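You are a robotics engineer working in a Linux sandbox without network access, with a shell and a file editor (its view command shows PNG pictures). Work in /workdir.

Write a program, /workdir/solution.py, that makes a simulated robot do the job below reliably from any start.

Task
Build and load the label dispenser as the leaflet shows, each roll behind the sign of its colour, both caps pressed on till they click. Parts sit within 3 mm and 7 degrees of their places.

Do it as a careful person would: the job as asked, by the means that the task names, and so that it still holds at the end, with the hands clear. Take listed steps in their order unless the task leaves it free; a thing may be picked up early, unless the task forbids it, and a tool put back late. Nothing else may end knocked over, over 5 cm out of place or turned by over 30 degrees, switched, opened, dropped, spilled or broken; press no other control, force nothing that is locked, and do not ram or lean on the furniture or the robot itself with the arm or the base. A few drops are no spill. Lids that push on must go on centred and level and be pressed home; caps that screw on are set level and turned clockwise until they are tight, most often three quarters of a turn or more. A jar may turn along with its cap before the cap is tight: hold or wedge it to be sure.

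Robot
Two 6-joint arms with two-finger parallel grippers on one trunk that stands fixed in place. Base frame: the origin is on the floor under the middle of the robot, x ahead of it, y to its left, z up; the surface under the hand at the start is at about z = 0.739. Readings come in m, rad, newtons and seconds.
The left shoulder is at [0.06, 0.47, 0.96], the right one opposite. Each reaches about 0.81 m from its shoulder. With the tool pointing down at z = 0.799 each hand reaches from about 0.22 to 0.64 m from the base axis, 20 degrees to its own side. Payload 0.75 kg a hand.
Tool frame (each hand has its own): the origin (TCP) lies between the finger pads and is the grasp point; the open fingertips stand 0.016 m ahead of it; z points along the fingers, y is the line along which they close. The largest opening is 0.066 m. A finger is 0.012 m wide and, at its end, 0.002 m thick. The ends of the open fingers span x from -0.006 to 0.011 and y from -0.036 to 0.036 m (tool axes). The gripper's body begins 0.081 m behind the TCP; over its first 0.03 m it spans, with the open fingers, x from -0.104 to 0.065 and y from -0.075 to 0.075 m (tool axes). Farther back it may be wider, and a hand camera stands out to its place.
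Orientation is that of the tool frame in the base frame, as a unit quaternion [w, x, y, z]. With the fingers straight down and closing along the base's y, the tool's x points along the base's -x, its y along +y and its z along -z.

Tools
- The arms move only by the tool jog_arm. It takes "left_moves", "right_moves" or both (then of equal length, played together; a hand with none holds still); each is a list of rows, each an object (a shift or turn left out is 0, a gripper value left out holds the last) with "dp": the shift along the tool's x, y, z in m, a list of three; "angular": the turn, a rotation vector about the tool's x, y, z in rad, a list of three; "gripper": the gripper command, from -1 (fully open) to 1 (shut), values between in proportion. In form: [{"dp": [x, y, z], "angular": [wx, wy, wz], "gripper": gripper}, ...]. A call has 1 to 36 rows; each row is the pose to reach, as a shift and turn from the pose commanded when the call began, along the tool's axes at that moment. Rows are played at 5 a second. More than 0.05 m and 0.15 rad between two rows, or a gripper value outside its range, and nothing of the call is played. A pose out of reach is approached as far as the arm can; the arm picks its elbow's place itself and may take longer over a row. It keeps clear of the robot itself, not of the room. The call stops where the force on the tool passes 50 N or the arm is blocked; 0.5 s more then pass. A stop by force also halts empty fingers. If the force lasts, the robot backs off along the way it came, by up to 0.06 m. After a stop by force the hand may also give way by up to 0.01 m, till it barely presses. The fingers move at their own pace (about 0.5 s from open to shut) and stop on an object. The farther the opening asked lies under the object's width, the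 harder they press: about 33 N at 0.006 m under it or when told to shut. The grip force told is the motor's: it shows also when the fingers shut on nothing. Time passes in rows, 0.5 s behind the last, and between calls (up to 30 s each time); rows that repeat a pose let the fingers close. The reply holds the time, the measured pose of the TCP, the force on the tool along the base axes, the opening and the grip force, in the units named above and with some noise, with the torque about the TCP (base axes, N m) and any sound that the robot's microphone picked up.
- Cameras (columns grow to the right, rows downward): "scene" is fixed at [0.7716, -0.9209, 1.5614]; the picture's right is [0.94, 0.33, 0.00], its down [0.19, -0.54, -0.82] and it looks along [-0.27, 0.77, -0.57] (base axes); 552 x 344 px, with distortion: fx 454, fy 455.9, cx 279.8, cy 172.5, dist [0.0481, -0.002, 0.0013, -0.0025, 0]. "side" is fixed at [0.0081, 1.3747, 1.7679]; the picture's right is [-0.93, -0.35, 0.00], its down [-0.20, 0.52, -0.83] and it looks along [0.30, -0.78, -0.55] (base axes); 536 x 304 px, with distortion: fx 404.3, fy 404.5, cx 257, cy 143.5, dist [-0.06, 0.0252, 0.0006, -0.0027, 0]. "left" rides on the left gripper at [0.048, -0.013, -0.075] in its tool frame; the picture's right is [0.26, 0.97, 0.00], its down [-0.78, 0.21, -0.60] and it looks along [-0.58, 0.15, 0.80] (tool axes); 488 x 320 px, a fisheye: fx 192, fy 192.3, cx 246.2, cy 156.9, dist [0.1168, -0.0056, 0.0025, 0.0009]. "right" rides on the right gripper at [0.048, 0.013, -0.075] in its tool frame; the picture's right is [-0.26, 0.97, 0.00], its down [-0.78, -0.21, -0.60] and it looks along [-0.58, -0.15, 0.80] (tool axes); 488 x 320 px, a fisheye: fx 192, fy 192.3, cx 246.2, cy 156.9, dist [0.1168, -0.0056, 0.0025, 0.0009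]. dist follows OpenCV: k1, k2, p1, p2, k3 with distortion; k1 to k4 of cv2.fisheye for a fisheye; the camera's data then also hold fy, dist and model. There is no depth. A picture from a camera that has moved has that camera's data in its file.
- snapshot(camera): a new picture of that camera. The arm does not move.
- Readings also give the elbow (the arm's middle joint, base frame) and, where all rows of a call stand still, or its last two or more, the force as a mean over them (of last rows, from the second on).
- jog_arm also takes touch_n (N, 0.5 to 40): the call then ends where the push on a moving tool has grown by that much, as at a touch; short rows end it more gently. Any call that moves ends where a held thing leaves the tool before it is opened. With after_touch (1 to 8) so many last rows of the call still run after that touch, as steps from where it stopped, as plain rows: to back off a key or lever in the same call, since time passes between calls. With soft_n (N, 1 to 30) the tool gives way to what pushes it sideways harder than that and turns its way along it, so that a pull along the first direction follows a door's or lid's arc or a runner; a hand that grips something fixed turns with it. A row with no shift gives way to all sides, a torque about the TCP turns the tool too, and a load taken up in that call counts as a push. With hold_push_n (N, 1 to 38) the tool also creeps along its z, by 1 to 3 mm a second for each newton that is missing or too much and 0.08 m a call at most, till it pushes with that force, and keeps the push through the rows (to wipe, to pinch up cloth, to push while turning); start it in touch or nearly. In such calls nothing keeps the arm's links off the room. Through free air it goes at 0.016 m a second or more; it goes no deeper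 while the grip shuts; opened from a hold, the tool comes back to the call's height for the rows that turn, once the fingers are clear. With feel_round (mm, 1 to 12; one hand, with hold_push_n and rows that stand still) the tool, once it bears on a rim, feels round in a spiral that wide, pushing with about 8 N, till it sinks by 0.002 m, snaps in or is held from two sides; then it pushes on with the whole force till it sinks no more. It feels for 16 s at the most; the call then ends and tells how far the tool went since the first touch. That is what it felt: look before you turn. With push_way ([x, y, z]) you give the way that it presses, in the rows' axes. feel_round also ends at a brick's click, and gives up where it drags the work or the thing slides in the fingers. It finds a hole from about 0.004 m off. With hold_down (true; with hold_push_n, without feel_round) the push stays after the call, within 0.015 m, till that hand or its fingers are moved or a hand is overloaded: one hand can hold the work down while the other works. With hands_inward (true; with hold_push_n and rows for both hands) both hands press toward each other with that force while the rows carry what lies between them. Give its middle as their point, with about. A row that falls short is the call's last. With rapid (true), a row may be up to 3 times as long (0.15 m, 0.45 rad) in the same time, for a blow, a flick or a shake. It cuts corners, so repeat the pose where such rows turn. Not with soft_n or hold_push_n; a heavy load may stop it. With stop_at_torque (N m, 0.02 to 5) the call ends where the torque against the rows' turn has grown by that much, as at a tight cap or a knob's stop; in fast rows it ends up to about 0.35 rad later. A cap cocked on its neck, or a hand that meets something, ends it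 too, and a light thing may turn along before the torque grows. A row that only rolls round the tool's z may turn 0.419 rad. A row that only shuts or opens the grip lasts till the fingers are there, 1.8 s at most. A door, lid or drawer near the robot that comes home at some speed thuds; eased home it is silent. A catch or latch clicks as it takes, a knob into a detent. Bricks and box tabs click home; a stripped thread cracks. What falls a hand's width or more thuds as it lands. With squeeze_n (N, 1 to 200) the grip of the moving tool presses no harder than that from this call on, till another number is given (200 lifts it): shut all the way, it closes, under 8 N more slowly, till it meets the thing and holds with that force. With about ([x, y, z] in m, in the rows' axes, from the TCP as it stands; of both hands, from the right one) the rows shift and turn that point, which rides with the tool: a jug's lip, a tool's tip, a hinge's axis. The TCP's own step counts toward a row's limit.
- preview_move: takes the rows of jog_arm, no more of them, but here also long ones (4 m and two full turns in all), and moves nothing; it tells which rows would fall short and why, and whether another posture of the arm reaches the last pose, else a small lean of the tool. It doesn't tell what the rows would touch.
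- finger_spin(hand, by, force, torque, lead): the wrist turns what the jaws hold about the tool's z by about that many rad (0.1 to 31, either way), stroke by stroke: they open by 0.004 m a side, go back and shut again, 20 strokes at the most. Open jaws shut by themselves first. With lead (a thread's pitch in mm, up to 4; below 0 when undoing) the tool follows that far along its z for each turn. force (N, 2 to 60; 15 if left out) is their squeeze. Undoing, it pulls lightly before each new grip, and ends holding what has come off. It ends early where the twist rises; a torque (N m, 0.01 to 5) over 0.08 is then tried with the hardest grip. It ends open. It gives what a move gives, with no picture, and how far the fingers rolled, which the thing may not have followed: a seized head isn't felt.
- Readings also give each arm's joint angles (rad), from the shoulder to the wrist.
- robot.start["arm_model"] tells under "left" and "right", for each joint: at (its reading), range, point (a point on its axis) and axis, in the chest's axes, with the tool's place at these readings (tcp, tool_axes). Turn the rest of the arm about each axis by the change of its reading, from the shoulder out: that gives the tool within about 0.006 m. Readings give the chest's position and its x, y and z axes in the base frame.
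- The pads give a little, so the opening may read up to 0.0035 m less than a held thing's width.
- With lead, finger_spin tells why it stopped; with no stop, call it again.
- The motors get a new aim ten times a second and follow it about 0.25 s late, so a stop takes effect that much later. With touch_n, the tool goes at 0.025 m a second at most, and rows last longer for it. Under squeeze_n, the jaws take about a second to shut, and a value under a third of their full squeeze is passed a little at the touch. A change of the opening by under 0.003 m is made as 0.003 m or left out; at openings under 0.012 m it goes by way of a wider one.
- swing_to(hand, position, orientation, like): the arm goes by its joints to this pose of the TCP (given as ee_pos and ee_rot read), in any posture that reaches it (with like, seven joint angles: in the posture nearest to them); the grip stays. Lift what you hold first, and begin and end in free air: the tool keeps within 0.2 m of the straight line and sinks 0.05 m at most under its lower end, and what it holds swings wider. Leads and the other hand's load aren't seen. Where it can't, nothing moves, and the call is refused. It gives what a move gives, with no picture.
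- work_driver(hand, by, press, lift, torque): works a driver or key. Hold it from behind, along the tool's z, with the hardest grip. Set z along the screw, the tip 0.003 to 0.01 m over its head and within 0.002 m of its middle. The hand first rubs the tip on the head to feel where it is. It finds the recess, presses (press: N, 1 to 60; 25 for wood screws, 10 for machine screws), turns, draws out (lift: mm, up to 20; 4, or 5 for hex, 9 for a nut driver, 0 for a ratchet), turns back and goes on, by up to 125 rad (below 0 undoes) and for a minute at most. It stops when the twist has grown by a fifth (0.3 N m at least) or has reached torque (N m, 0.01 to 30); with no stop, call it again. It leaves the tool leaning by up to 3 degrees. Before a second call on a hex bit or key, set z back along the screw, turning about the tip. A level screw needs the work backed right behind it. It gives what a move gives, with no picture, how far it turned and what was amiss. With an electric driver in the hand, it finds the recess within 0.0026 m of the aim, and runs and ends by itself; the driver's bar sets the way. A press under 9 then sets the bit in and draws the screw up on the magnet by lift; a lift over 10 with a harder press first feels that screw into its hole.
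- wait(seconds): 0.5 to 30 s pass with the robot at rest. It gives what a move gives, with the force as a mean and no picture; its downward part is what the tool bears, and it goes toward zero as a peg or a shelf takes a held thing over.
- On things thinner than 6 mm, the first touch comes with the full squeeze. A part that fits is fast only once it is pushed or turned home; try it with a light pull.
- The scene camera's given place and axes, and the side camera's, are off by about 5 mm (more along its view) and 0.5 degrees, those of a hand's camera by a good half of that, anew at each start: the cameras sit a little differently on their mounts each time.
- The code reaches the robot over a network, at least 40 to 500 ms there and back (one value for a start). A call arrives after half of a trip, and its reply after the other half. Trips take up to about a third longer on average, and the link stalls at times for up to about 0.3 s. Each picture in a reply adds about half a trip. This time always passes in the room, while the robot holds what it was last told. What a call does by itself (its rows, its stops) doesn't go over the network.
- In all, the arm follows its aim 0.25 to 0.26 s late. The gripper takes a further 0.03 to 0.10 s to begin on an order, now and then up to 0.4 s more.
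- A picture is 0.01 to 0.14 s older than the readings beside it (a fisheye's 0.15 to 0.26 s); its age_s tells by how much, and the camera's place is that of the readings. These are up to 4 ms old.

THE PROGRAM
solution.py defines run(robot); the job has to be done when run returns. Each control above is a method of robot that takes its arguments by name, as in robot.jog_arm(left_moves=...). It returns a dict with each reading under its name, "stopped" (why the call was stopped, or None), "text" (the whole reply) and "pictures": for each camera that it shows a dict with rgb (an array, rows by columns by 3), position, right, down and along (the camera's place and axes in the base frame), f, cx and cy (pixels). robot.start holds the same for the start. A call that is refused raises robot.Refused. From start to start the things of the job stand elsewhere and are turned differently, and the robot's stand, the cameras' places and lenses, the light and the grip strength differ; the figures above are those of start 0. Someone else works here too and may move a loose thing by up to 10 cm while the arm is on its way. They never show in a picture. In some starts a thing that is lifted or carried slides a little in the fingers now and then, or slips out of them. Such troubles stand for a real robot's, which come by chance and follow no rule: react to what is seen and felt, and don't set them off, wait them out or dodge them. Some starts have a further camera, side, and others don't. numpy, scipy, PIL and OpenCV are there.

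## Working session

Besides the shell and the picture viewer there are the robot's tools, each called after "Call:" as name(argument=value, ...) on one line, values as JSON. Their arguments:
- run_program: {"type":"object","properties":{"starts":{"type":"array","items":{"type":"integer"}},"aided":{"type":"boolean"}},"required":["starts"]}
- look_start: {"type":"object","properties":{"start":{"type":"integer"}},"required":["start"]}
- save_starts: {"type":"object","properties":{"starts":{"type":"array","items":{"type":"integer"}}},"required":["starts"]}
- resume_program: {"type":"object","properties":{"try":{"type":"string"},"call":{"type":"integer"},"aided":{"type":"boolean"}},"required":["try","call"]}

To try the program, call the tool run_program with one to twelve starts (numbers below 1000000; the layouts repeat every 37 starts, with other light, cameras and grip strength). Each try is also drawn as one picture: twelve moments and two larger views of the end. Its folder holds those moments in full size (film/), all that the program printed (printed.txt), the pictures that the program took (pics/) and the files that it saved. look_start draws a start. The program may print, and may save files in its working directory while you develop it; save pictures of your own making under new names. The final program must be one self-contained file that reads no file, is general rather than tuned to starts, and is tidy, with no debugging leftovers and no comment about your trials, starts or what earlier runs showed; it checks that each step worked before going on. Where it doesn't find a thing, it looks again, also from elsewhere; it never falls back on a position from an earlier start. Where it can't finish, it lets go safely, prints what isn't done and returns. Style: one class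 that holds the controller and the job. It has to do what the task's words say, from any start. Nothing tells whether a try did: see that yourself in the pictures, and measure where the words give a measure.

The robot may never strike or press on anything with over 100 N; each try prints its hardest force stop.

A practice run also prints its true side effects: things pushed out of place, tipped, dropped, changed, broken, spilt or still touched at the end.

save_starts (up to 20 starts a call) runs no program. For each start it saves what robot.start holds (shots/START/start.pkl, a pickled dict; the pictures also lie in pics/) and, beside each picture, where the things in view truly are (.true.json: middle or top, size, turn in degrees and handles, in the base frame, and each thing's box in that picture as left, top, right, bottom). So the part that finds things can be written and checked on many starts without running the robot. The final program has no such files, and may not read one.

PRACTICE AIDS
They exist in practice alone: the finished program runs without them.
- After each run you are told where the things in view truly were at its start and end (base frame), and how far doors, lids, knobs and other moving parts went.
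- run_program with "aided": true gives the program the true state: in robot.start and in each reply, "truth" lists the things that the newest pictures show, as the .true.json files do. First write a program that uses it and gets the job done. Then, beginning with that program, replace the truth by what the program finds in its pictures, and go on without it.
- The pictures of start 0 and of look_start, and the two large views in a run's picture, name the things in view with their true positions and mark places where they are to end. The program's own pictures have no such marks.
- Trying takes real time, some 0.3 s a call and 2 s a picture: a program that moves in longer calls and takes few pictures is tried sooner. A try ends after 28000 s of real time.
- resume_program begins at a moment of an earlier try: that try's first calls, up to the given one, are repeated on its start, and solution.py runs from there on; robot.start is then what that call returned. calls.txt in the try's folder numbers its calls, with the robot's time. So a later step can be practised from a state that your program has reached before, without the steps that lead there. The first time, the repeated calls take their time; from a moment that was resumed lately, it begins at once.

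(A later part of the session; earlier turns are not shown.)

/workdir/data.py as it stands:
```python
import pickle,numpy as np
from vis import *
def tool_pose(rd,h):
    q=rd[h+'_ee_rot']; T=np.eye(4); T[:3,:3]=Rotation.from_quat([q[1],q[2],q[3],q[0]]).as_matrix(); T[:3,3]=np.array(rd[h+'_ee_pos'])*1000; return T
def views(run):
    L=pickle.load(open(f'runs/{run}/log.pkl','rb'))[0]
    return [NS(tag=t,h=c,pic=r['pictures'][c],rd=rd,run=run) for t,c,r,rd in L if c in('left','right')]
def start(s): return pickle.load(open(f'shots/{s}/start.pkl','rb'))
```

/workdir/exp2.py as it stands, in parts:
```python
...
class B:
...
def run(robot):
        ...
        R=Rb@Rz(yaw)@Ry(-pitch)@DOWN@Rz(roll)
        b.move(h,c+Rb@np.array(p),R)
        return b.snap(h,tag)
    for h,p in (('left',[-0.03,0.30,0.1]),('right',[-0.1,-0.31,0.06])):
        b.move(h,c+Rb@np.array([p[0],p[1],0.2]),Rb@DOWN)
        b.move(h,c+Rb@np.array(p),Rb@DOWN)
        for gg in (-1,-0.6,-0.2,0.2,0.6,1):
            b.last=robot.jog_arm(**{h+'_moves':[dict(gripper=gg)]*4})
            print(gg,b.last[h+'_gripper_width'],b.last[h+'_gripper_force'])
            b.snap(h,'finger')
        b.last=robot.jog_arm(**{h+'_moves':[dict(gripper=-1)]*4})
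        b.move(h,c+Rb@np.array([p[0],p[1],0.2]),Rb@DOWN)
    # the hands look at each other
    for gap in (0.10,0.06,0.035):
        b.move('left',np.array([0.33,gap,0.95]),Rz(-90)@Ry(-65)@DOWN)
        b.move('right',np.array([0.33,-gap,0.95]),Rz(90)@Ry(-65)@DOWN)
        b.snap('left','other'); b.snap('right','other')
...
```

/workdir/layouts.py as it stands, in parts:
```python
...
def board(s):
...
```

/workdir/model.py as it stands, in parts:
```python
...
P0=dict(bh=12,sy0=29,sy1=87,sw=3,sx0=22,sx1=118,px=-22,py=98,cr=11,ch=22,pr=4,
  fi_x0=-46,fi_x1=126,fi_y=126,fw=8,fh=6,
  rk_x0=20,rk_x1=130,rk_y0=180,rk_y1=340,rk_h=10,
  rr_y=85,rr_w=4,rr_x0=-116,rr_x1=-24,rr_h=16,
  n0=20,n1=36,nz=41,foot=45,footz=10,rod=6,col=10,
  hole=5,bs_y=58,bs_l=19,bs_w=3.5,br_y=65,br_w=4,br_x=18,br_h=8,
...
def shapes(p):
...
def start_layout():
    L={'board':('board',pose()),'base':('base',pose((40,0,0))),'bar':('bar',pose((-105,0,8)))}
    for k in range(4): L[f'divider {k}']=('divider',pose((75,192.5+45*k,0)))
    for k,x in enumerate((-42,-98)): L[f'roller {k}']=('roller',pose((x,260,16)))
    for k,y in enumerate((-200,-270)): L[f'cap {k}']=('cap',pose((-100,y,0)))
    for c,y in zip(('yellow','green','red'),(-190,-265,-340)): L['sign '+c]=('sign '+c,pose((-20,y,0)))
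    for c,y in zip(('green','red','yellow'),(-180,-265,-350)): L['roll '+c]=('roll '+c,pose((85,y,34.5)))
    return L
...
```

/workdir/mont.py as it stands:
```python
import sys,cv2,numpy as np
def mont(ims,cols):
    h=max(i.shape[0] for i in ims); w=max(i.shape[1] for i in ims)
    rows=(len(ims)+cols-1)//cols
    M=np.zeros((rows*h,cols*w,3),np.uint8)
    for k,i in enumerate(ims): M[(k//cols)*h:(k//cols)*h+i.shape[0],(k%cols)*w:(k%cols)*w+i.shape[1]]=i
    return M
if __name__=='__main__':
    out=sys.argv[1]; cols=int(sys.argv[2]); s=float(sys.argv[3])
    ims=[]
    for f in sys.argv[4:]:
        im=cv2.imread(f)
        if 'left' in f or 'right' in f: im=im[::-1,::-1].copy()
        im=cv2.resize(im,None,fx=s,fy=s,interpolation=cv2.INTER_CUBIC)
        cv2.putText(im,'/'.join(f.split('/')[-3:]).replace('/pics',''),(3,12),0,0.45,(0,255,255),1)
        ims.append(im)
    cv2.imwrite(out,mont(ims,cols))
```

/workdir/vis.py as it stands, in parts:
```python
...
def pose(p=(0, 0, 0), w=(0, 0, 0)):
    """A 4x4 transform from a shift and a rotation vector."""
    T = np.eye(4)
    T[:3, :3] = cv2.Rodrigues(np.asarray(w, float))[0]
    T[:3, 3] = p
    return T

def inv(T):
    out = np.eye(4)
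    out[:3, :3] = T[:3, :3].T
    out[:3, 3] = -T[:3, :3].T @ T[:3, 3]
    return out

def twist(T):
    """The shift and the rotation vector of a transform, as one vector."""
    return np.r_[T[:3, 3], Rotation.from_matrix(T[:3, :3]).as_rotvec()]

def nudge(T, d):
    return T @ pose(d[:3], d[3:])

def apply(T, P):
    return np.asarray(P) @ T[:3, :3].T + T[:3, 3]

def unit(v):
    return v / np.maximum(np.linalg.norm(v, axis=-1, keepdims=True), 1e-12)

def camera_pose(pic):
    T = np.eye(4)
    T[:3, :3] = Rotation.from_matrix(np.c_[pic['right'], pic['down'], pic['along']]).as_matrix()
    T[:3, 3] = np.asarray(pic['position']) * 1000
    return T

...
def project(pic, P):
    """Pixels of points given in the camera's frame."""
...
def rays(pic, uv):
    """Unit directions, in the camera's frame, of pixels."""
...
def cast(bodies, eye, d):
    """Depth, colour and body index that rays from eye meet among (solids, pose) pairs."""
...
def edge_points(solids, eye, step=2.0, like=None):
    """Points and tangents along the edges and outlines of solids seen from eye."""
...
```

```bash
cd /workdir; cat >> vis.py <<'E'

# ---------------------------------------------------------------- the gripper
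# Convex pieces of the finger on the +y side, as (z, x from, x to, y from, y to) sections; y counts from the pad.
FINGER = [[(16.5, -5, 6, 0, 1.5), (-12, -14, 12, 3, 15), (-39, -22, 18, 6, 25)],
          [(-39, -22, 20, 6, 26), (-46, -24, 24, 7, 28), (-55, -28, 24, 8, 30), (-61, -28, 18, 8, 30)],
          [(-61, -25, 18, 8, 36), (-82, -25, 18, 8, 38)]]

def finger_corners(piece, opening, side):
    return np.array([(x, side * (opening / 2 + y), z) for z, x0, x1, y0, y1 in piece for x in (x0, x1) for y in (y0, y1)])

def free_view(pic, mount=None, opening=66.0, margin=4):
    """The pixels that show the room, not the rim of the lens or the hand's own gripper."""
    h, w = pic['rgb'].shape[:2]
    mask = np.zeros((h, w), np.uint8)
    if mount is not None:
        pieces = [finger_corners(piece, opening, side) for piece in FINGER for side in (-1, 1)]
        pieces.append(np.array([(x, y, z) for x in (-110, 25) for y in (-78, 78) for z in (-79, -100)]))
        for P in pieces:
            a, b = np.triu_indices(len(P), 1)
            share = np.linspace(0, 1, 9)[:, None, None]
            uv = project(pic, apply(inv(mount), (P[a] * share + P[b] * (1 - share)).reshape(-1, 3)))
            if P is pieces[-1]:
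                continue
            cv2.fillConvexPoly(mask, cv2.convexHull(np.round(uv).astype(np.int32)), 1)
        x, y = np.meshgrid(np.arange(w) - w / 2, np.arange(h) - h / 2)
        mask[np.hypot(x, y) > w / 2 - 2] = 1
    mask[[0, -1]] = mask[:, [0, -1]] = 1
    return cv2.dilate(mask, cv2.getStructuringElement(cv2.MORPH_ELLIPSE, (2 * margin + 1,) * 2)) == 0

# ---------------------------------------------------------------- fitting shapes to a picture
def sample(image, uv):
    flat = uv.reshape(-1, uv.shape[-2], 2).astype(np.float32)
    out = cv2.remap(image, flat, None, cv2.INTER_LINEAR, borderMode=cv2.BORDER_CONSTANT)
    return out.reshape(uv.shape[:-1] + image.shape[2:])

def visible_edges(view, C, bodies, k, spacing=3.0, like=None):
    """The edge points of body k that stand out from what lies beside them, for a camera at C."""
    solids, T = bodies[k]
    P, along = edge_points(solids, apply(inv(T), C[:3, 3]), like=like)
    M = inv(C) @ T
    Q = apply(M, P)
    uv = project(view.pic, Q)
    step = project(view.pic, Q + 0.2 * along @ M[:3, :3].T) - uv
    pace = np.linalg.norm(step, axis=1) * 10
    i = np.flatnonzero(np.diff(np.floor(np.cumsum(np.minimum(pace / spacing, 1))), prepend=0) > 0)
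    if len(i):
        i = i[sample(view.free, uv[i]) > 0.99]
    normal = unit(step[i])[:, ::-1] * (1, -1)
    if not len(i):
        return NS(index=i, P=P[i], normal=normal, contrast=np.zeros((0, 3)), level=np.zeros(0))
    d = rays(view.pic, np.concatenate([uv[i], uv[i] + 1.2 * normal, uv[i] - 1.2 * normal])) @ C[:3, :3].T
    depth, colour, _ = cast(bodies, C[:3, 3], d)
    _, ahead, behind = colour.reshape(3, -1, 3)
    contrast, level = ahead - behind, np.linalg.norm(ahead + behind, axis=1) / 2
    ok = ((depth[:len(i)] > np.linalg.norm(Q[i], axis=1) - 1.0) & np.isfinite(depth.reshape(3, -1)[1:]).all(0)
          & (np.linalg.norm(contrast, axis=1) > 0.2 * level))
    return NS(index=i[ok], P=P[i][ok], normal=normal[ok], contrast=contrast[ok], level=level[ok])

def edge_profiles(view, uv, normal, contrast, reach):
    """How strongly the picture steps the expected way, at half-pixel offsets along each normal."""
    offsets = np.arange(-2 * reach - 2, 2 * reach + 3) / 2
    line = uv[:, None] + offsets[:, None] * normal[:, None]
    side = (normal[:, ::-1] * (1, -1))[:, None]
    rgb = sum(sample(view.rgb, line + s * side) for s in (-1, 0, 1)) / 3
    slope = np.einsum('nsc,nc->ns', rgb[:, 4:] - rgb[:, :-4], unit(contrast))
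    level = np.linalg.norm(rgb[:, 4:] + rgb[:, :-4], axis=2) / 2
    free = sample(view.free, line)[:, 2:-2] > 0.5
    return offsets[2:-2], slope * free, slope * free / (level + 40)

def find_edges(view, uv, normal, contrast, reach):
    """The offset of the likeliest edge along each normal, and its strength from 0 to 1."""
    offsets, slope, strength = edge_profiles(view, uv, normal, contrast, reach)
    peak = (slope[:, 1:-1] >= slope[:, :-2]) & (slope[:, 1:-1] > slope[:, 2:])
    merit = np.sqrt(np.maximum(strength[:, 1:-1], 0)) * peak * np.exp(-0.7 * (offsets[1:-1] / reach) ** 2)
    j, n = merit.argmax(1) + 1, np.arange(len(uv))
    a, b, c = slope[n, j - 1], slope[n, j], slope[n, j + 1]
    offset = offsets[j] + 0.25 * np.clip((a - c) / np.minimum(a - 2 * b + c, -1e-6), -1, 1)
    return offset, np.clip((strength[n, j] - 0.02) / 0.08, 0, 1) * (merit.max(1) > 0)

def pixel_slopes(pic, Q, normal):
    """Pixels along each normal per mm that a point moves in the camera's frame."""
    uv = project(pic, Q)
    return np.stack([((project(pic, Q + 0.1 * e) - uv) * normal).sum(1) * 10 for e in np.eye(3)], 1)

def make_view(pic, mount=None, opening=66.0):
    return NS(pic=pic, rgb=cv2.GaussianBlur(pic['rgb'].astype(np.float32), (0, 0), 0.6),
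              free=free_view(pic, mount, opening).astype(np.float32))

def match_colours(view, C, bodies, spread, rounds=7, count=1500, seed=0):
    """Coarse search for the camera's pose by the pattern of colours.

    spread(z) turns standard normal numbers into a camera pose; gives the best pose and its correlation."""
    rng = np.random.default_rng(seed)
    h, w = view.free.shape
    uv = np.stack(np.meshgrid(np.arange(-60, w + 60, 3.0), np.arange(-60, h + 60, 3.0)), -1).reshape(-1, 2)
    d = rays(view.pic, uv) @ C[:3, :3].T
    depth, colour, _ = cast(bodies, C[:3, 3], d)
    P = C[:3, 3] + d * np.minimum(depth, 1e4)[:, None]
    keep = rng.permutation(np.flatnonzero((np.abs(P[:, 0]) < 180) & (np.abs(P[:, 1]) < 420)))[:900]
    if len(keep) < 100:
        return C, 0.0
    P, colour = P[keep].astype(np.float32), colour[keep]
    def features(rgb):
        r, g, b = np.moveaxis(np.log(rgb + 15), -1, 0)
        return np.stack([(r + g + b) / 3, 2 * (r - g), r + g - 2 * b], -1).astype(np.float32)
    want, seen = features(colour), features(view.rgb)
    mean, cov = np.zeros(6), np.eye(6)
    for k in range(rounds):
        blur = max(5 * 0.7 ** k, 1.0)
        image = cv2.GaussianBlur(seen * view.free[..., None], (0, 0), blur)
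        image /= cv2.GaussianBlur(view.free, (0, 0), blur)[..., None] + 1e-3
        Z = rng.multivariate_normal(mean, cov, count if k < 2 else count // 3)
        poses = np.array([spread(z) for z in Z], np.float32)
        uv = project(view.pic, (P - poses[:, None, :3, 3]) @ poses[:, :3, :3])
        weight = sample(view.free, uv)[..., None]
        total = weight.sum(1, keepdims=True) + 1e-3
        a, b = sample(image, uv), want[None]
        a, b = ((v - (v * weight).sum(1, keepdims=True) / total) * weight for v in (a, b))
        score = (a * b).sum((1, 2)) / np.sqrt((a * a).sum((1, 2)) * (b * b).sum((1, 2)) + 1e-6)
        score *= np.minimum(total[:, 0, 0] / 150, 1)
        order = np.argsort(-score)[:25]
        share = np.linspace(1, 0.1, len(order)) ** 2
        mean = np.average(Z[order], 0, share)
        cov = np.cov(Z[order].T, aweights=share) * 1.2 + 0.15 * cov * (k > 0) + 1e-4 * np.eye(6)
    return poses[order[0]].astype(float), float(score[order[0]])
E
cat > fitfinger.py <<'E'
from data import *
from scipy.optimize import least_squares
import scipy.sparse as sp
NOM={h:inv(tool_pose(start(0),h))@camera_pose(start(0)['pictures'][h]) for h in ('left','right')}
items=[]
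for v in views('005_start8'):
    if v.tag=='finger' and v.rd[v.h+'_gripper_width']>0.005: items.append(((8,v.h),v.pic,v.rd[v.h+'_gripper_width']*1000,6))
for s in range(37):
    st=start(s)
    for h in NOM: items.append(((s,h),st['pictures'][h],66.0,1))
keys=sorted(set(i[0] for i in items))
# A(x,y), B(x), back edge end (x,y at z=-45), outer edge end (x,y at z=-25), tip z
g=np.array([5.7,0.3,-4.3,-23,8,15.5,18,16.5,0.3])
def lines(g,op):
    A=np.array([g[0],g[1],g[7]]);B=np.array([g[2],g[8],g[7]]);E=np.array([g[3],g[4],-45]);O=np.array([g[5],g[6],-25])
    P=[];Tn=[];ins=[]
    for s in (-1,1):
        for a,b,t in ((A,B,np.linspace(.3,.7,4)),(B,E,np.linspace(.06,.9,30)),(A,O,np.linspace(.1,.85,24))):
            p=a+(b-a)*t[:,None]; p[:,1]=s*(p[:,1]+op/2); P.append(p); Tn.append(np.tile(unit(b-a)*(1,s,1),(len(t),1)))
            ins.append(np.tile([0,s*(op/2+6),-2],(len(t),1)))
    return np.concatenate(P),np.concatenate(Tn),np.concatenate(ins)
X=np.zeros((len(keys),6))
vs=[make_view(i[1]) for i in items]
for it,reach in enumerate((8,6,4,3,2,2,2)):
    obs=[]
    for (k,pic,op,wt),v in zip(items,vs):
        Mi=inv(nudge(NOM[k[1]],X[keys.index(k)]))
        P,Tn,ins=lines(g,op); uv=project(pic,apply(Mi,P)); n=unit(project(pic,apply(Mi,P+Tn*.2))-uv)[:,::-1]*(1,-1)
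        n*=np.sign(((uv-project(pic,apply(Mi,P*(0,0,1)*0.9+ins*(1,1,0)+(0,0,-3)+np.c_[0*P[:,0],np.sign(ins[:,1])*-P[:,2]*.25,0*P[:,0]])))*n).sum(1))[:,None]
        off,w=find_edges(v,uv,n,np.ones((len(P),3)),reach)
        w=w*(np.linalg.norm(sample(v.rgb,uv+4*n),axis=1)>1.8*np.linalg.norm(sample(v.rgb,uv-3*n),axis=1))
        if op<60: w[(np.sign(P[:,1])==(1 if k[1]=='right' else -1))&(np.tile(np.arange(58),2)>=48)]=0
        if op<20: w[np.tile(np.arange(58),2)<34]=0
        obs.append((uv+off[:,None]*n,n,w))
    def res(g,X):
        return [ ((project(pic,apply(inv(nudge(NOM[k[1]],X[keys.index(k)])),lines(g,op)[0]))-o[0])*o[1]).sum(1) for (k,pic,op,wt),o in zip(items,obs)]
    for _ in range(2):
        r=res(g,X); n=len(g); N=n+6*len(keys); H=np.zeros((N,N)); b=np.zeros(N)
        Jg=[res(g+.01*e,X) for e in np.eye(n)]; sc=np.array([1,1,1,.01,.01,.01])*.01; Jx=[res(g,X+e*sc) for e in np.eye(6)]
        for i,(k,pic,op,wt) in enumerate(items):
            J=np.stack([(j[i]-r[i])/.01 for j in Jg]+[(j[i]-r[i])/s for j,s in zip(Jx,sc)],1)
            w=obs[i][2]/(1+(r[i]/(reach/5))**2)/0.5**2; idx=np.r_[:n,n+6*keys.index(k)+np.arange(6)]
            H[np.ix_(idx,idx)]+=J.T@(J*w[:,None]); b[idx]-=J.T@(w*r[i])
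        pr=np.tile(1/np.array([2,2,2,.005,.005,.005])**2,len(keys)); H[n:,n:]+=np.diag(pr); b[n:]-=pr*X.ravel(); H[:n,:n]+=np.eye(n)*.05
        d=np.linalg.solve(H,b); g+=d[:n]; X+=d[n:].reshape(-1,6)
    r=np.concatenate(res(g,X)); w=np.concatenate([o[2] for o in obs])
    print(reach,g.round(2),np.median(np.abs(r[w>.5])).round(3),(w>.5).mean().round(2))
for h in NOM:
    Y=X[[i for i,k in enumerate(keys) if k[1]==h]]
    print(h,'cam-frame',(Y.mean(0)*[1,1,1,57,57,57]).round(2),(Y.std(0)*[1,1,1,57,57,57]).round(2),'tool',(NOM[h][:3,3]+NOM[h][:3,:3]@Y.mean(0)[:3]).round(2))
pickle.dump({k:nudge(NOM[k[1]],X[i]) for i,k in enumerate(keys)},open('mounts.pkl','wb'))
from mont import mont
ims=[]
for i in (0,3,8,20):
    k,pic,op,wt=items[i]; M=nudge(NOM[k[1]],X[keys.index(k)])
    im=(255*(pic['rgb'][:,:,::-1]/255.)**.6).astype(np.uint8); im[~free_view(pic,M,op),0]//=2
    im=cv2.resize(im,None,fx=1.5,fy=1.5)
    for p,w in zip(project(pic,apply(inv(M),lines(g,op)[0])),obs[i][2]): cv2.circle(im,tuple(np.round((p+.5)*1.5-.5).astype(int)),1,(0,255,0) if w>.5 else (0,0,255))
    ims.append(im)
cv2.imwrite('v/a.png',mont(ims,2))
E
python3 fitfinger.py
```

```text
8 [  7.52   0.56  -3.07 -26.78   8.04  15.57  21.27  17.8    0.59] 0.168 0.49
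6 [  7.85   0.87  -2.36 -25.31   7.01  16.2   20.07  17.88   0.59] 0.117 0.73
4 [  8.39   0.52  -1.63 -23.38   6.08  16.75  18.4   16.58   0.21] 0.103 0.76
3 [  8.6    0.4   -1.35 -22.82   5.83  16.91  17.9   16.03   0.05] 0.098 0.77
2 [  8.63   0.39  -1.28 -22.75   5.82  16.88  17.96  15.85   0.  ] 0.093 0.76
2 [  8.65   0.4   -1.25 -22.74   5.83  16.89  17.92  15.78  -0.  ] 0.091 0.76
2 [ 8.660e+00  4.000e-01 -1.230e+00 -2.273e+01  5.830e+00  1.691e+01
  1.790e+01  1.578e+01 -1.000e-02] 0.091 0.76
left cam-frame [ 0.33 -0.69  0.66  0.    0.11  0.06] [1.47 1.85 3.68 0.14 0.38 0.31] tool [ 48.61 -11.77 -73.86]
right cam-frame [ 0.11  0.74 -0.62  0.    0.07  0.12] [1.37 1.83 2.98 0.13 0.37 0.39] tool [ 48.32  12.66 -74.21]
```

View /workdir/v/a.png

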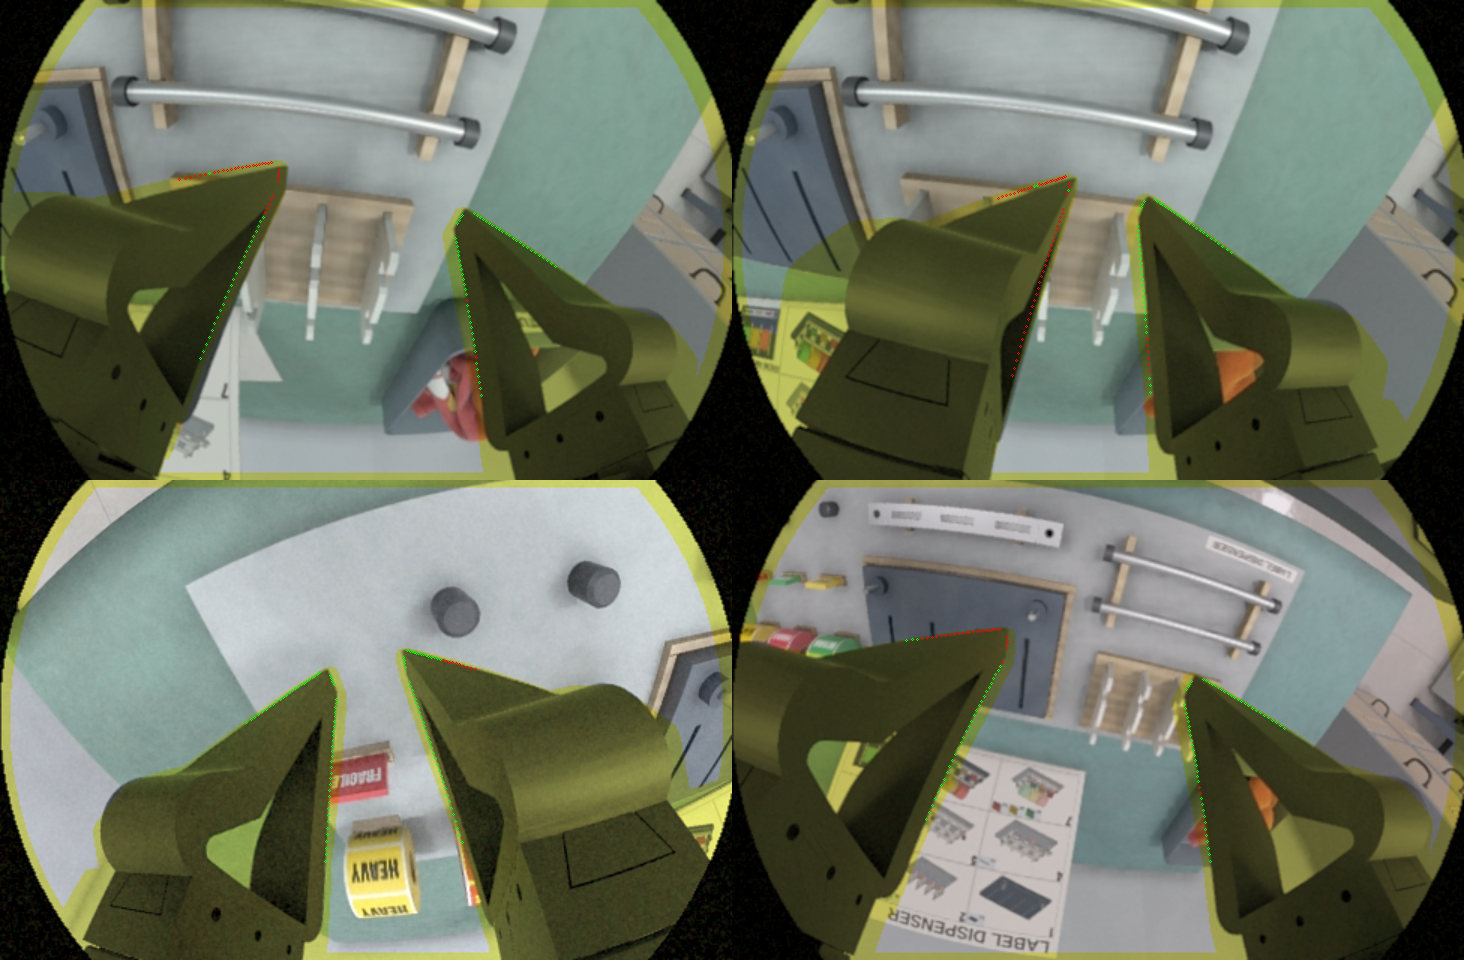

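```bash
cd /workdir; python3 - <<'E'
s=open('fitfinger.py').read()
s=s.replace("ins.append(np.tile([0,s*(op/2+6),-2],(len(t),1)))","c=(A+B+E+O)/4; ins.append(np.tile([c[0],s*(op/2+c[1]),c[2]],(len(t),1)))")
a=s.index("        n*=np.sign("); b=s.index("        off,w=find")
s=s[:a]+"        n*=np.sign(((uv-project(pic,apply(Mi,ins)))*n).sum(1))[:,None]\n"+s[b:]
s=s.replace("g=np.array([5.7,0.3,-4.3,-23,8,15.5,18,16.5,0.3])","g=np.array([8,0.4,-2,-23,6,16.5,18,16,0.1])").replace("(8,6,4,3,2,2,2)","(10,10,8,8,6,4,3,2,2)").replace("for k,p in","for k,p in").replace("1.8*np","1.4*np")
s=s.replace("for i in (0,3,8,20):","for i in (0,3):").replace("from data import *","from data import *\nnp.set_printoptions(suppress=True,linewidth=200)")
s+="\nprint([round(float((o[2]>.5).mean()),1) for o in obs]); print((X[:,:3]).round(0).astype(int).tolist())"
open('fitfinger.py','w').write(s)
E
python3 fitfinger.py
```

```text
10 [  7.94   0.62  -2.51 -24.05   6.14  16.43  20.07  18.45   0.57] 0.139 0.64
10 [  8.38   0.46  -1.75 -23.18   5.76  16.71  19.26  17.69   0.24] 0.133 0.82
8 [  8.65   0.25  -1.36 -22.71   5.6   17.22  17.44  16.77  -0.02] 0.117 0.86
8 [  8.68   0.23  -1.36 -22.87   5.7   17.11  17.8   16.63  -0.04] 0.113 0.88
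6 [  8.54   0.37  -1.52 -23.15   5.86  17.06  18.02  16.9    0.07] 0.105 0.88
4 [  8.42   0.51  -1.63 -23.43   6.04  17.1   18.01  17.19   0.15] 0.097 0.89
3 [  8.35   0.59  -1.68 -23.47   6.07  17.06  18.16  17.31   0.19] 0.095 0.88
2 [  8.28   0.67  -1.73 -23.52   6.11  17.01  18.31  17.41   0.23] 0.091 0.87
2 [  8.25   0.7   -1.76 -23.57   6.13  16.95  18.49  17.45   0.25] 0.09 0.86
left cam-frame [-0.17 -0.68  0.81  0.01  0.08  0.08] [1.63 2.13 3.99 0.15 0.33 0.36] tool [ 48.4  -12.23 -73.74]
right cam-frame [ 0.67  0.5  -0.94  0.01  0.03  0.24] [1.58 1.66 3.11 0.13 0.24 0.23] tool [ 48.54  13.29 -74.33]
[0.7, 0.8, 0.8, 0.6, 0.3, 1.0, 0.9, 0.8, 0.9, 0.3, 0.9, 0.9, 0.9, 1.0, 0.9, 1.0, 0.9, 1.0, 1.0, 0.3, 1.0, 0.3, 1.0, 1.0, 0.9, 1.0, 0.7, 1.0, 0.9, 0.9, 0.7, 1.0, 0.9, 0.7, 0.6, 0.5, 0.9, 0.9, 0.9, 1.0, 1.0, 1.0, 0.9, 0.9, 0.9, 1.0, 0.6, 1.0, 1.0, 1.0, 1.0, 1.0, 0.9, 0.9, 0.8, 0.9, 0.8, 1.0, 0.6, 1.0, 1.0, 1.0, 1.0, 1.0, 1.0, 0.7, 0.7, 0.9, 1.0, 0.9, 0.9, 0.9, 0.9, 1.0, 1.0, 1.0, 1.0, 1.0, 0.9, 1.0, 0.4, 0.9, 1.0, 1.0]
[[0, -1, -4], [0, 2, -1], [2, -3, 3], [0, 2, -4], [0, -2, 7], [3, 1, -6], [0, -3, 7], [2, 1, 1], [-1, 2, -2], [-1, -2, -1], [0, 1, 2], [0, 0, 0], [2, 2, 4], [0, 0, 1], [-4, 1, 0], [1, -2, -2], [-1, -4, 0], [0, -1, -1], [1, 1, 3], [0, -1, 3], [-1, -1, 1], [2, 1, 0], [-1, 2, -7], [0, 2, -1], [-1, 3, -7], [1, 3, -1], [1, 3, -6], [2, -4, 7], [2, -2, -3], [-1, 2, -5], [2, -3, -6], [3, 2, -9], [0, 2, 0], [2, 2, 2], [-1, 0, -3], [-2, 0, 0], [1, -5, 8], [3, -1, -2], [-1, -1, -2], [2, -1, -5], [0, -1, -3], [0, 0, -6], [1, -4, 5], [1, 1, 2], [-2, 0, 6], [1, -1, 2], [-2, 1, 3], [-1, -1, -2], [-1, 0, 6], [4, 3, -5], [-2, 1, -4], [0, 4, -3], [-2, -3, 1], [3, -1, 1], [0, -1, 3], [1, -3, 2], [1, 0, 0], [2, 0, 3], [-3, 0, 0], [0, 3, -4], [4, -5, 1], [0, 1, -3], [0, -2,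 0], [-1, 1, -4], [-3, -1, 3], [1, 1, 3], [2, 0, 3], [-3, 2, 2], [-1, 2, 3], [1, 1, 0], [1, -1, 5], [-2, 0, -2], [0, -3, 1], [1, 0, 0]]
```

View /workdir/v/a.png

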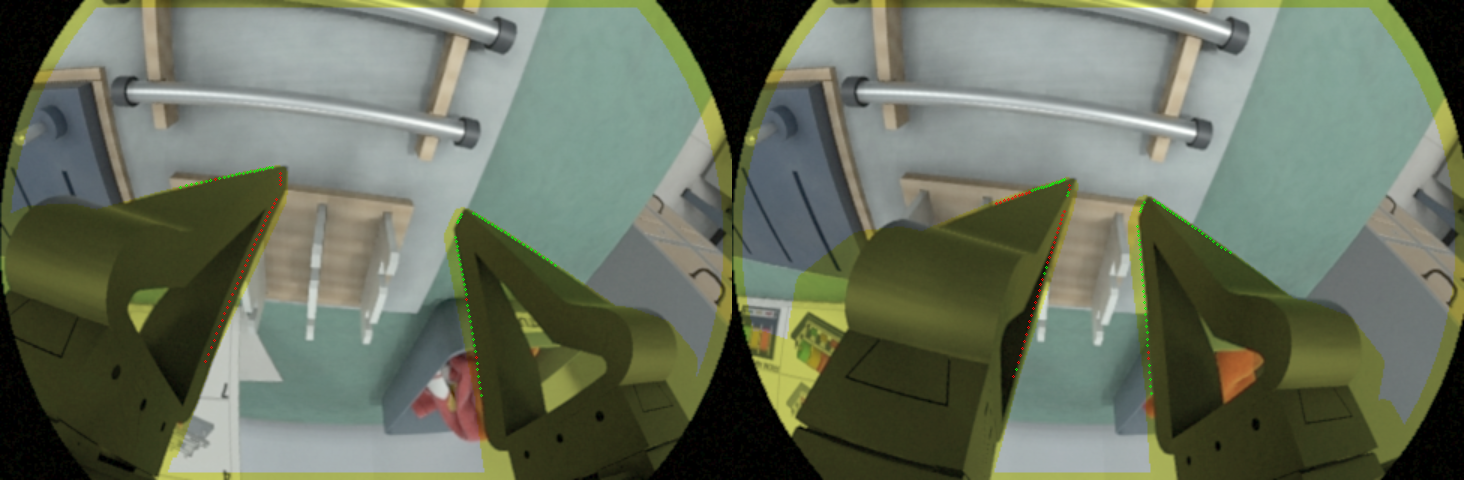

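```bash
cd /workdir; cat >> vis.py <<'E'

def motion_slopes(pic, Q, normal, frame):
    """Pixels along each normal per unit of the six motions of the points Q about a frame."""
    G = pixel_slopes(pic, Q, normal)
    return np.c_[G @ frame[:3, :3], np.cross(Q - frame[:3, 3], G) @ frame[:3, :3]]

def search_edges(view, uv, normal, contrast, J, sigma, x, reach):
    """The step from x, sought far and wide, that brings the most edge points onto edges."""
    rng = np.random.default_rng(0)
    strength = np.clip((edge_profiles(view, uv, normal, contrast, reach)[2] - 0.02) / 0.12, 0, 1).astype(np.float32)
    strength = np.sqrt(strength) - 0.5 * np.sqrt(strength).mean(1, keepdims=True)
    mean, cov = -x / sigma, np.eye(len(x)) * 1.3
    rows = np.arange(len(uv))[:, None]
    for blur in np.geomspace(reach / 3, 1.5, 6):
        image = cv2.GaussianBlur(strength, (2 * int(2.5 * blur) + 1, 1), blur) * (blur / 3 + 0.5)
        Z = np.r_[[mean, 0 * mean], rng.multivariate_normal(mean, cov, 700)]
        at = np.round(2 * (J @ (Z * sigma).T + reach)).astype(int)
        gain = np.where((at >= 0) & (at < image.shape[1]), image[rows, np.clip(at, 0, image.shape[1] - 1)], 0)
        score = gain.sum(0) / np.sqrt(len(uv)) - 0.08 * ((Z + x / sigma) ** 2).sum(1)
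        best = Z[np.argsort(-score)[:16]]
        share = np.linspace(1, 0.1, len(best)) ** 2
        mean, cov = np.average(best, 0, share), 1.3 * np.cov(best.T, aweights=share) + 0.15 * cov
    return mean * sigma

def align(view, edges, sigma, reaches):
    """Fits the motions x, of prior spread sigma, for which edges(x) lie on edges of the picture.

    Gives x, its covariance and, for each edge point, how well it lies on one."""
    x, cov, match = np.zeros(len(sigma)), np.diag(sigma ** 2), np.zeros(0)
    for reach in reaches:
        uv, normal, contrast, J = edges(x)
        if len(uv) < 4:
            return x, cov, np.zeros(len(uv))
        if reach > 5:
            x = x + search_edges(view, uv, normal, contrast, J, sigma, x, reach)
            continue
        offset, weight = find_edges(view, uv, normal, contrast, reach)
        step = np.zeros(len(x))
        for scale in (reach / 2, reach / 3, reach / 4, reach / 4):
            w = weight / (1 + ((offset - J @ step) / scale) ** 2)
            cov = np.linalg.inv(J.T @ (J * w[:, None]) + np.diag(sigma ** -2.0))
            step = cov @ (J.T @ (w * offset) - x / sigma ** 2)
        x = x + step
        match = weight * (np.abs(offset - J @ step) < 1.0)
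    return x, cov, match

def fit_mount(pic, mount, opening):
    """Where the camera truly sits on the tool, from the outlines of the open fingers."""
    view = make_view(pic)
    front, back, heel, flank = np.array(OUTLINE, float)
    P, along, inside = [], [], []
    for side in (-1, 1):
        for a, b, share in ((front, back, np.linspace(0.3, 0.7, 4)), (back, heel, np.linspace(0.06, 0.9, 30)),
                            (front, flank, np.linspace(0.1, 0.85, 24))):
            for out, value in ((P, a + (b - a) * share[:, None]), (along, a + (b - a) * (share[:, None] + 0.01)),
                               (inside, np.tile((front + back + heel + flank) / 4, (len(share), 1)))):
                out.append((value + (0, opening / 2, 0)) * (1, side, 1))
    P, along, inside = (np.concatenate(v) for v in (P, along, inside))
    def edges(x):
        M = inv(nudge(mount, x))
        Q = apply(M, P)
        uv = project(pic, Q)
        normal = unit(project(pic, apply(M, along)) - uv)[:, ::-1] * (1, -1)
        normal *= np.sign(((uv - project(pic, apply(M, inside))) * normal).sum(1))[:, None]
        return uv, normal, np.ones((len(P), 3)), -motion_slopes(pic, Q, normal, np.eye(4))
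    x, _, match = align(view, edges, np.array([1.8, 1.8, 3.5, 0.005, 0.005, 0.005]), (24, 8, 3, 2, 2))
    return nudge(mount, x), match.mean()

OUTLINE = [(8.4, 0.5, 16.5), (-1.6, 0.1, 16.5), (-23.4, 6.0, -45), (17.0, 18.0, -25)]

def track(view, C, things, sigma, reaches=(3, 2, 2), pivot=None):
    """Fits the camera's pose C, and the poses of the things that may move, to one picture.

    A thing has solids, a pose on the board, used (its edges count), held (it rides with the camera) and,
    if it may move, a spread sigma about the frame pivot. Sets its pose, cov, seen (edge points in view)
    and match (the share of them that were found). Gives the camera's pose and covariance."""
    frames, spreads = [inv(C) @ (C if pivot is None else pivot)], [sigma]
    column = {}
    for k, thing in enumerate(things):
        if thing.sigma is not None:
            column[k] = len(frames)
            frames.append(inv(C) @ thing.pivot)
            spreads.append(thing.sigma)
    last = NS(x=None)
    def place(x):
        moves = [F @ pose(d[:3], d[3:]) @ inv(F) for F, d in zip(frames, x.reshape(-1, 6))]
        own = [(moves[column[k]] if k in column else np.eye(4)) @ inv(C) @ t.pose for k, t in enumerate(things)]
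        return C @ inv(moves[0]), [M if t.held else moves[0] @ M for t, M in zip(things, own)]
    def edges(x):
        eye, seen_as = place(x)
        if last.x is None or np.abs(last.J @ (x - last.x)).max(initial=0) > 2.5:
            bodies = [(t.solids, eye @ M) for t, M in zip(things, seen_as)]
            last.x, last.sets = x, {k: visible_edges(view, eye, bodies, k) for k, t in enumerate(things) if t.used}
        owner = np.concatenate([np.full(len(e.P), k) for k, e in last.sets.items()])
        Q = np.concatenate([apply(seen_as[k], e.P) for k, e in last.sets.items()])
        normal, contrast = (np.concatenate([getattr(e, a) for e in last.sets.values()]) for a in ('normal', 'contrast'))
        J = np.zeros((len(Q), len(frames), 6))
        J[:, 0] = motion_slopes(view.pic, Q, normal, frames[0]) * ~np.array([t.held for t in things])[owner, None]
        for k, c in column.items():
            J[owner == k, c] = motion_slopes(view.pic, Q[owner == k], normal[owner == k], frames[c])
        last.J, last.owner, last.uv = J.reshape(len(Q), 6 * len(frames)), owner, project(view.pic, Q)
        return last.uv, normal, contrast, last.J
    x, cov, match = align(view, edges, np.concatenate(spreads).astype(float), reaches)
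    eye, seen_as = place(x)
    for k, thing in enumerate(things):
        mine = match[last.owner == k]
        thing.pose, thing.seen, thing.match = eye @ seen_as[k], len(mine), mine.mean() if len(mine) else 0.0
        if k in column:
            thing.cov = cov[6 * column[k]:6 * column[k] + 6, 6 * column[k]:6 * column[k] + 6]
    view.debug = (last.uv, match, last.owner)
    return eye, cov[:6, :6]
E
cat > t1.py <<'E'
from data import *
import vis,time
np.set_printoptions(suppress=True,linewidth=200)
NOM={h:inv(tool_pose(start(0),h))@camera_pose(start(0)['pictures'][h]) for h in ('left','right')}
t=time.time(); R={}
for s in range(37):
    st=start(s)
    for h in NOM: R[(s,h)]=fit_mount(st['pictures'][h],NOM[h],66)
print((time.time()-t)/74,[round(float(r[1]),1) for r in R.values()])
X=np.array([twist(inv(NOM[k[1]])@r[0]) for k,r in R.items()])*[1,1,1,57,57,57]; print(X.mean(0).round(2),X.std(0).round(2))
pickle.dump({k:r[0] for k,r in R.items()},open('mounts.pkl','wb'))
for run in ('004_start1','005_start8'):
  for h in NOM:
    Y=[]
    for v in views(run):
        if v.h==h and v.rd[h+'_gripper_width']>.06:
            M,m=fit_mount(v.pic,NOM[h],66); Y.append(np.r_[twist(inv(NOM[h])@M)*[1,1,1,57,57,57],m,apply(inv(M),[3,0,16])])
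    Y=np.array(Y); print(run,h,len(Y),Y.mean(0).round(2),Y.std(0).round(2),Y[:,6].min().round(2))
E
python3 t1.py; sed -i 's/^X=np.zeros.*/MM=pickle.load(open("mounts.pkl","rb")); X=np.array([twist(inv(NOM[k[1]])@MM[k]) for k in keys])/; s/(10,10,8,8,6,4,3,2,2)/(3,3,2,2,2,2)/; s/8,0.4,-2,-23,6,16.5,18,16,0.1/8.4,.5,-1.6,-23.4,6,17,18,16.5,.1/; /^print(\[round/d; /^pickle.dump/d' fitfinger.py; python3 fitfinger.py
```

```text
0.018593794590718037 [1.0, 1.0, 1.0, 1.0, 1.0, 1.0, 1.0, 1.0, 0.9, 0.9, 1.0, 1.0, 1.0, 1.0, 1.0, 1.0, 1.0, 1.0, 0.9, 0.9, 0.9, 1.0, 1.0, 1.0, 1.0, 1.0, 1.0, 0.9, 1.0, 1.0, 1.0, 1.0, 1.0, 0.9, 1.0, 1.0, 1.0, 1.0, 1.0, 1.0, 1.0, 1.0, 0.9, 0.9, 0.9, 0.9, 0.9, 1.0, 0.9, 1.0, 1.0, 1.0, 0.9, 1.0, 1.0, 1.0, 0.9, 1.0, 1.0, 1.0, 1.0, 0.9, 1.0, 1.0, 1.0, 1.0, 0.9, 0.9, 1.0, 1.0, 1.0, 1.0, 1.0, 1.0]
[-0.    0.51 -1.01 -0.03  0.08  0.05] [1.95 1.69 3.56 0.09 0.1  0.19]
004_start1 left 12 [ -1.64  -1.22  -4.99  -0.02   0.08  -0.03   0.96   1.7  -15.32 105.86] [0.05 0.07 0.09 0.02 0.02 0.02 0.05 0.03 0.04 0.1 ] 0.82
004_start1 right 8 [  0.2    2.68  -3.81  -0.1   -0.01   0.26   0.91  -0.56 -18.22 103.62] [0.05 0.07 0.07 0.02 0.02 0.02 0.05 0.03 0.04 0.08] 0.82
005_start8 left 12 [ -2.51  -3.09  -4.12   0.09   0.08   0.1    0.93   2.54 -13.26 105.02] [0.09 0.06 0.09 0.04 0.04 0.02 0.05 0.02 0.04 0.09] 0.84
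005_start8 right 8 [  0.33  -0.32  -0.97  -0.07  -0.     0.29   0.93  -0.7  -15.15 100.79] [0.06 0.07 0.19 0.02 0.02 0.03 0.05 0.04 0.06 0.19] 0.83
3 [  8.34   0.6   -1.66 -23.5    5.97  16.94  19.25  18.01   0.12] 0.087 0.94
3 [  8.31   0.63  -1.69 -23.53   5.99  16.9   19.28  18.05   0.14] 0.085 0.94
2 [  8.33   0.61  -1.65 -23.47   5.97  16.94  19.15  17.98   0.12] 0.082 0.93
2 [  8.34   0.6   -1.64 -23.46   5.96  16.94  19.13  17.97   0.11] 0.083 0.93
2 [  8.34   0.6   -1.64 -23.46   5.96  16.94  19.13  17.96   0.11] 0.082 0.93
2 [  8.34   0.6   -1.64 -23.46   5.96  16.94  19.13  17.96   0.11] 0.082 0.93
left cam-frame [-0.62 -0.65  0.2   0.02  0.18 -0.05] [1.93 1.88 3.51 0.16 0.13 0.18] tool [ 48.6  -12.75 -74.25]
right cam-frame [ 0.34  0.45 -0.36  0.02  0.13  0.17] [1.85 1.41 3.58 0.14 0.13 0.17] tool [ 48.33  12.9  -73.82]
```

```bash
cd /workdir; python3 - <<'E'
s=open('vis.py').read()
s=s.replace("OUTLINE = [(8.4, 0.5, 16.5), (-1.6, 0.1, 16.5), (-23.4, 6.0, -45), (17.0, 18.0, -25)]","OUTLINE = [(8.3, 0.6, 17.9), (-1.6, 0.1, 17.9), (-23.5, 6.0, -45), (16.9, 19.1, -25)]")
s=s.replace("[[(16.5, -5, 6, 0, 1.5), (-12, -14, 12, 3, 15), (-39, -22, 18, 6, 25)],","[[(18, -2, 8.5, 0, 1), (-25, -17, 17, 4, 19), (-38, -21, 20, 5, 24)],")
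s=s.replace("[(-39, -22, 20, 6, 26), (-46, -24, 24, 7, 28), (-55, -28, 24, 8, 30), (-61, -28, 18, 8, 30)]","[(-38, -21, 20, 5, 24), (-45, -24, 25, 6, 26), (-54, -27, 25, 7, 28), (-60, -27, 20, 7, 28)]")
s=s.replace("[(-61, -25, 18, 8, 36), (-82, -25, 18, 8, 38)]","[(-60, -25, 19, 7, 28), (-82, -25, 19, 7, 30)]")
open('vis.py','w').write(s)
E
python3 t1.py >/dev/null; cat > loc.py <<'E'
from data import *
from model import *
from layouts import board
from mont import mont
import time,sys
np.set_printoptions(suppress=True,linewidth=200,precision=2)
MM=pickle.load(open('mounts.pkl','rb'))
def things(S,L): return [NS(name=n,solids=S[k],pose=T.copy(),used=True,held=False,sigma=None) for n,(k,T) in L.items()]
def overlay(view,s=2,flip=True):
    im=(255*(view.pic['rgb'][:,:,::-1]/255.)**.7).astype(np.uint8); im=cv2.resize(im,None,fx=s,fy=s,interpolation=cv2.INTER_CUBIC)
    for p,w in zip(*view.debug[:2]):
        x,y=np.round((p+.5)*s-.5).astype(int); im[max(y,0):y+2,max(x,0):x+2]=(0,255,0) if w>.3 else (0,0,255)
    return im[::-1,::-1].copy() if flip else im
if __name__=='__main__':
  S=shapes(P0); out=[]
  for run,s in (('004_start1',1),('005_start8',8)):
    c,a=board(s); W=pose(c*1000,(0,0,a))
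    for v in views(run):
        if v.tag in('other',) or (v.tag=='finger' and v.rd[v.h+'_gripper_width']<.06): continue
        t=time.time()
        M=MM[(s,v.h)]; C0=inv(W)@tool_pose(v.rd,v.h)@M
        view=make_view(v.pic,M,v.rd[v.h+'_gripper_width']*1000); Th=things(S,start_layout())
        C,sc=match_colours(view,C0,[(t.solids,t.pose) for t in Th],lambda z:nudge(C0,z*[8,8,8,.06,.06,.06]))
        t1=time.time()
        C2,cov=track(view,C,Th,[4,4,4,.03,.03,.03],(10,4,3,2))
        v.C=C2; v.M=M; v.s=s; v.debug=view.debug; out.append(v)
        E=C2@inv(M); E0=C0@inv(M)
        print(len(out)-1,v.h,v.tag,round(sc,2),view.debug[1].mean().round(2),len(view.debug[1]),E[:3,3]-E0[:3,3],np.degrees(twist(E@inv(E0))[3:]),np.linalg.norm(C2[:3,3]-C[:3,3]).round(1),'%.1f %.1f'%(t1-t,time.time()-t1))
  pickle.dump(out,open('loc.pkl','wb'))
  cv2.imwrite('v/a.png',mont([overlay(out[i],1.8) for i in (2,4,6,14)],2))
E
python3 loc.py
```

```text
0 left div 0.87 0.5 1133 [ 1.84 -3.68  0.06] [ 1.16 -0.32  0.64] 7.7 0.7 0.1
1 left div 0.85 0.44 1075 [-1.21 -2.07  1.36] [ 0.29 -1.49 -0.07] 10.5 0.6 0.1
2 left div 0.73 0.45 1023 [-0.26 -1.05 -0.38] [ 0.4  -0.94  0.21] 5.2 0.5 0.1
3 left rol 0.8 0.5 1291 [ 0.02 -1.54  0.94] [-0.16 -1.07  0.16] 3.1 0.6 0.1
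4 left rol 0.78 0.52 1352 [-4.09 -2.97  4.66] [-0.6  -1.15 -0.34] 2.7 0.5 0.1
5 left rol 0.87 0.48 1072 [-0.03 -5.08  3.79] [-0.41 -1.25 -0.36] 2.8 0.5 0.1
6 left bar 0.83 0.69 1383 [-2.12 -2.68  2.57] [-0.49 -0.96  0.12] 4.4 0.5 0.1
7 left post 0.81 0.47 1336 [-0.36 -4.49 -0.16] [ 0.2  -1.17 -0.05] 2.3 0.6 0.1
8 left base 0.85 0.34 1017 [-0.27 -6.2  -4.12] [ 1.55 -2.15 -0.26] 7.6 0.5 0.1
9 left base 0.84 0.32 1026 [ 2.45 -7.13  2.54] [ 1.21 -1.34  0.37] 7.8 0.5 0.1
10 left leaf 0.84 0.45 859 [-3.96 -3.21 -1.77] [-0.17 -1.03 -0.13] 11.7 0.5 0.1
11 left leaf 0.82 0.52 705 [-1.3  -5.53  2.95] [ 0.01 -1.42  0.06] 10.4 0.6 0.1
12 right leaf 0.86 0.57 548 [-3.79  1.27  6.61] [ 4.77  2.01 -1.35] 18.0 0.6 0.1
13 right base 0.9 0.44 1135 [-3.02  4.41  3.76] [ 3.26  1.   -1.96] 4.6 0.6 0.1
14 right post 0.82 0.58 1119 [-3.45  4.84  3.9 ] [ 3.12  0.96 -3.33] 1.7 0.6 0.1
15 right sign 0.8 0.65 891 [-2.03  9.    2.25] [ 1.92 -0.3  -3.52] 2.0 0.6 0.1
16 right sign 0.85 0.63 857 [-1.65  3.79  2.31] [ 2.71  0.48 -3.86] 2.8 0.5 0.1
17 right sign 0.83 0.61 1009 [-2.14  5.12  3.22] [ 3.5  -0.11 -3.26] 1.6 0.5 0.1
18 right cap 0.87 0.82 943 [-3.41  4.85  2.67] [ 2.81  0.37 -3.57] 2.1 0.6 0.1
19 right roll 0.82 0.64 728 [-2.61  8.01  3.28] [ 1.42 -0.82 -3.59] 7.9 0.6 0.1
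20 left finger 0.75 0.42 1033 [ 3.95 -1.27 10.17] [ 6.48  1.5  -3.37] 6.0 0.6 0.1
21 right finger 0.8 0.8 606 [ 1.78 -1.71  0.28] [-1.36  0.94 -1.08] 6.1 0.6 0.1
22 left base 0.84 0.38 962 [  4.24 -10.81  -0.44] [ 4.94 -3.23 -3.07] 6.2 0.6 0.1
23 left base 0.76 0.32 933 [  1.54 -12.18   2.76] [ 3.54 -2.36 -3.82] 2.9 0.6 0.1
24 left base 0.85 0.5 1172 [-4.78 -5.37 -4.76] [ 4.48 -1.21 -4.36] 2.7 0.5 0.1
25 left bar 0.87 0.65 1449 [ 3.31 -0.23 -1.58] [ 3.27 -3.1  -3.24] 6.2 0.6 0.1
26 left div 0.73 0.36 922 [ 3.04 -4.26  4.47] [ 4.88 -2.92 -1.49] 8.6 0.5 0.1
27 right bar 0.8 0.62 1026 [ 3.8  -2.93 -1.23] [-1.81  0.65 -1.49] 2.9 0.5 0.1
28 right bar 0.76 0.64 1315 [ 0.41 -0.47 -2.45] [-1.23  1.15 -0.94] 3.7 0.6 0.1
29 right roll 0.79 0.57 678 [ 9.53 -1.03  1.99] [-0.68  2.51 -1.71] 3.9 0.5 0.1
```

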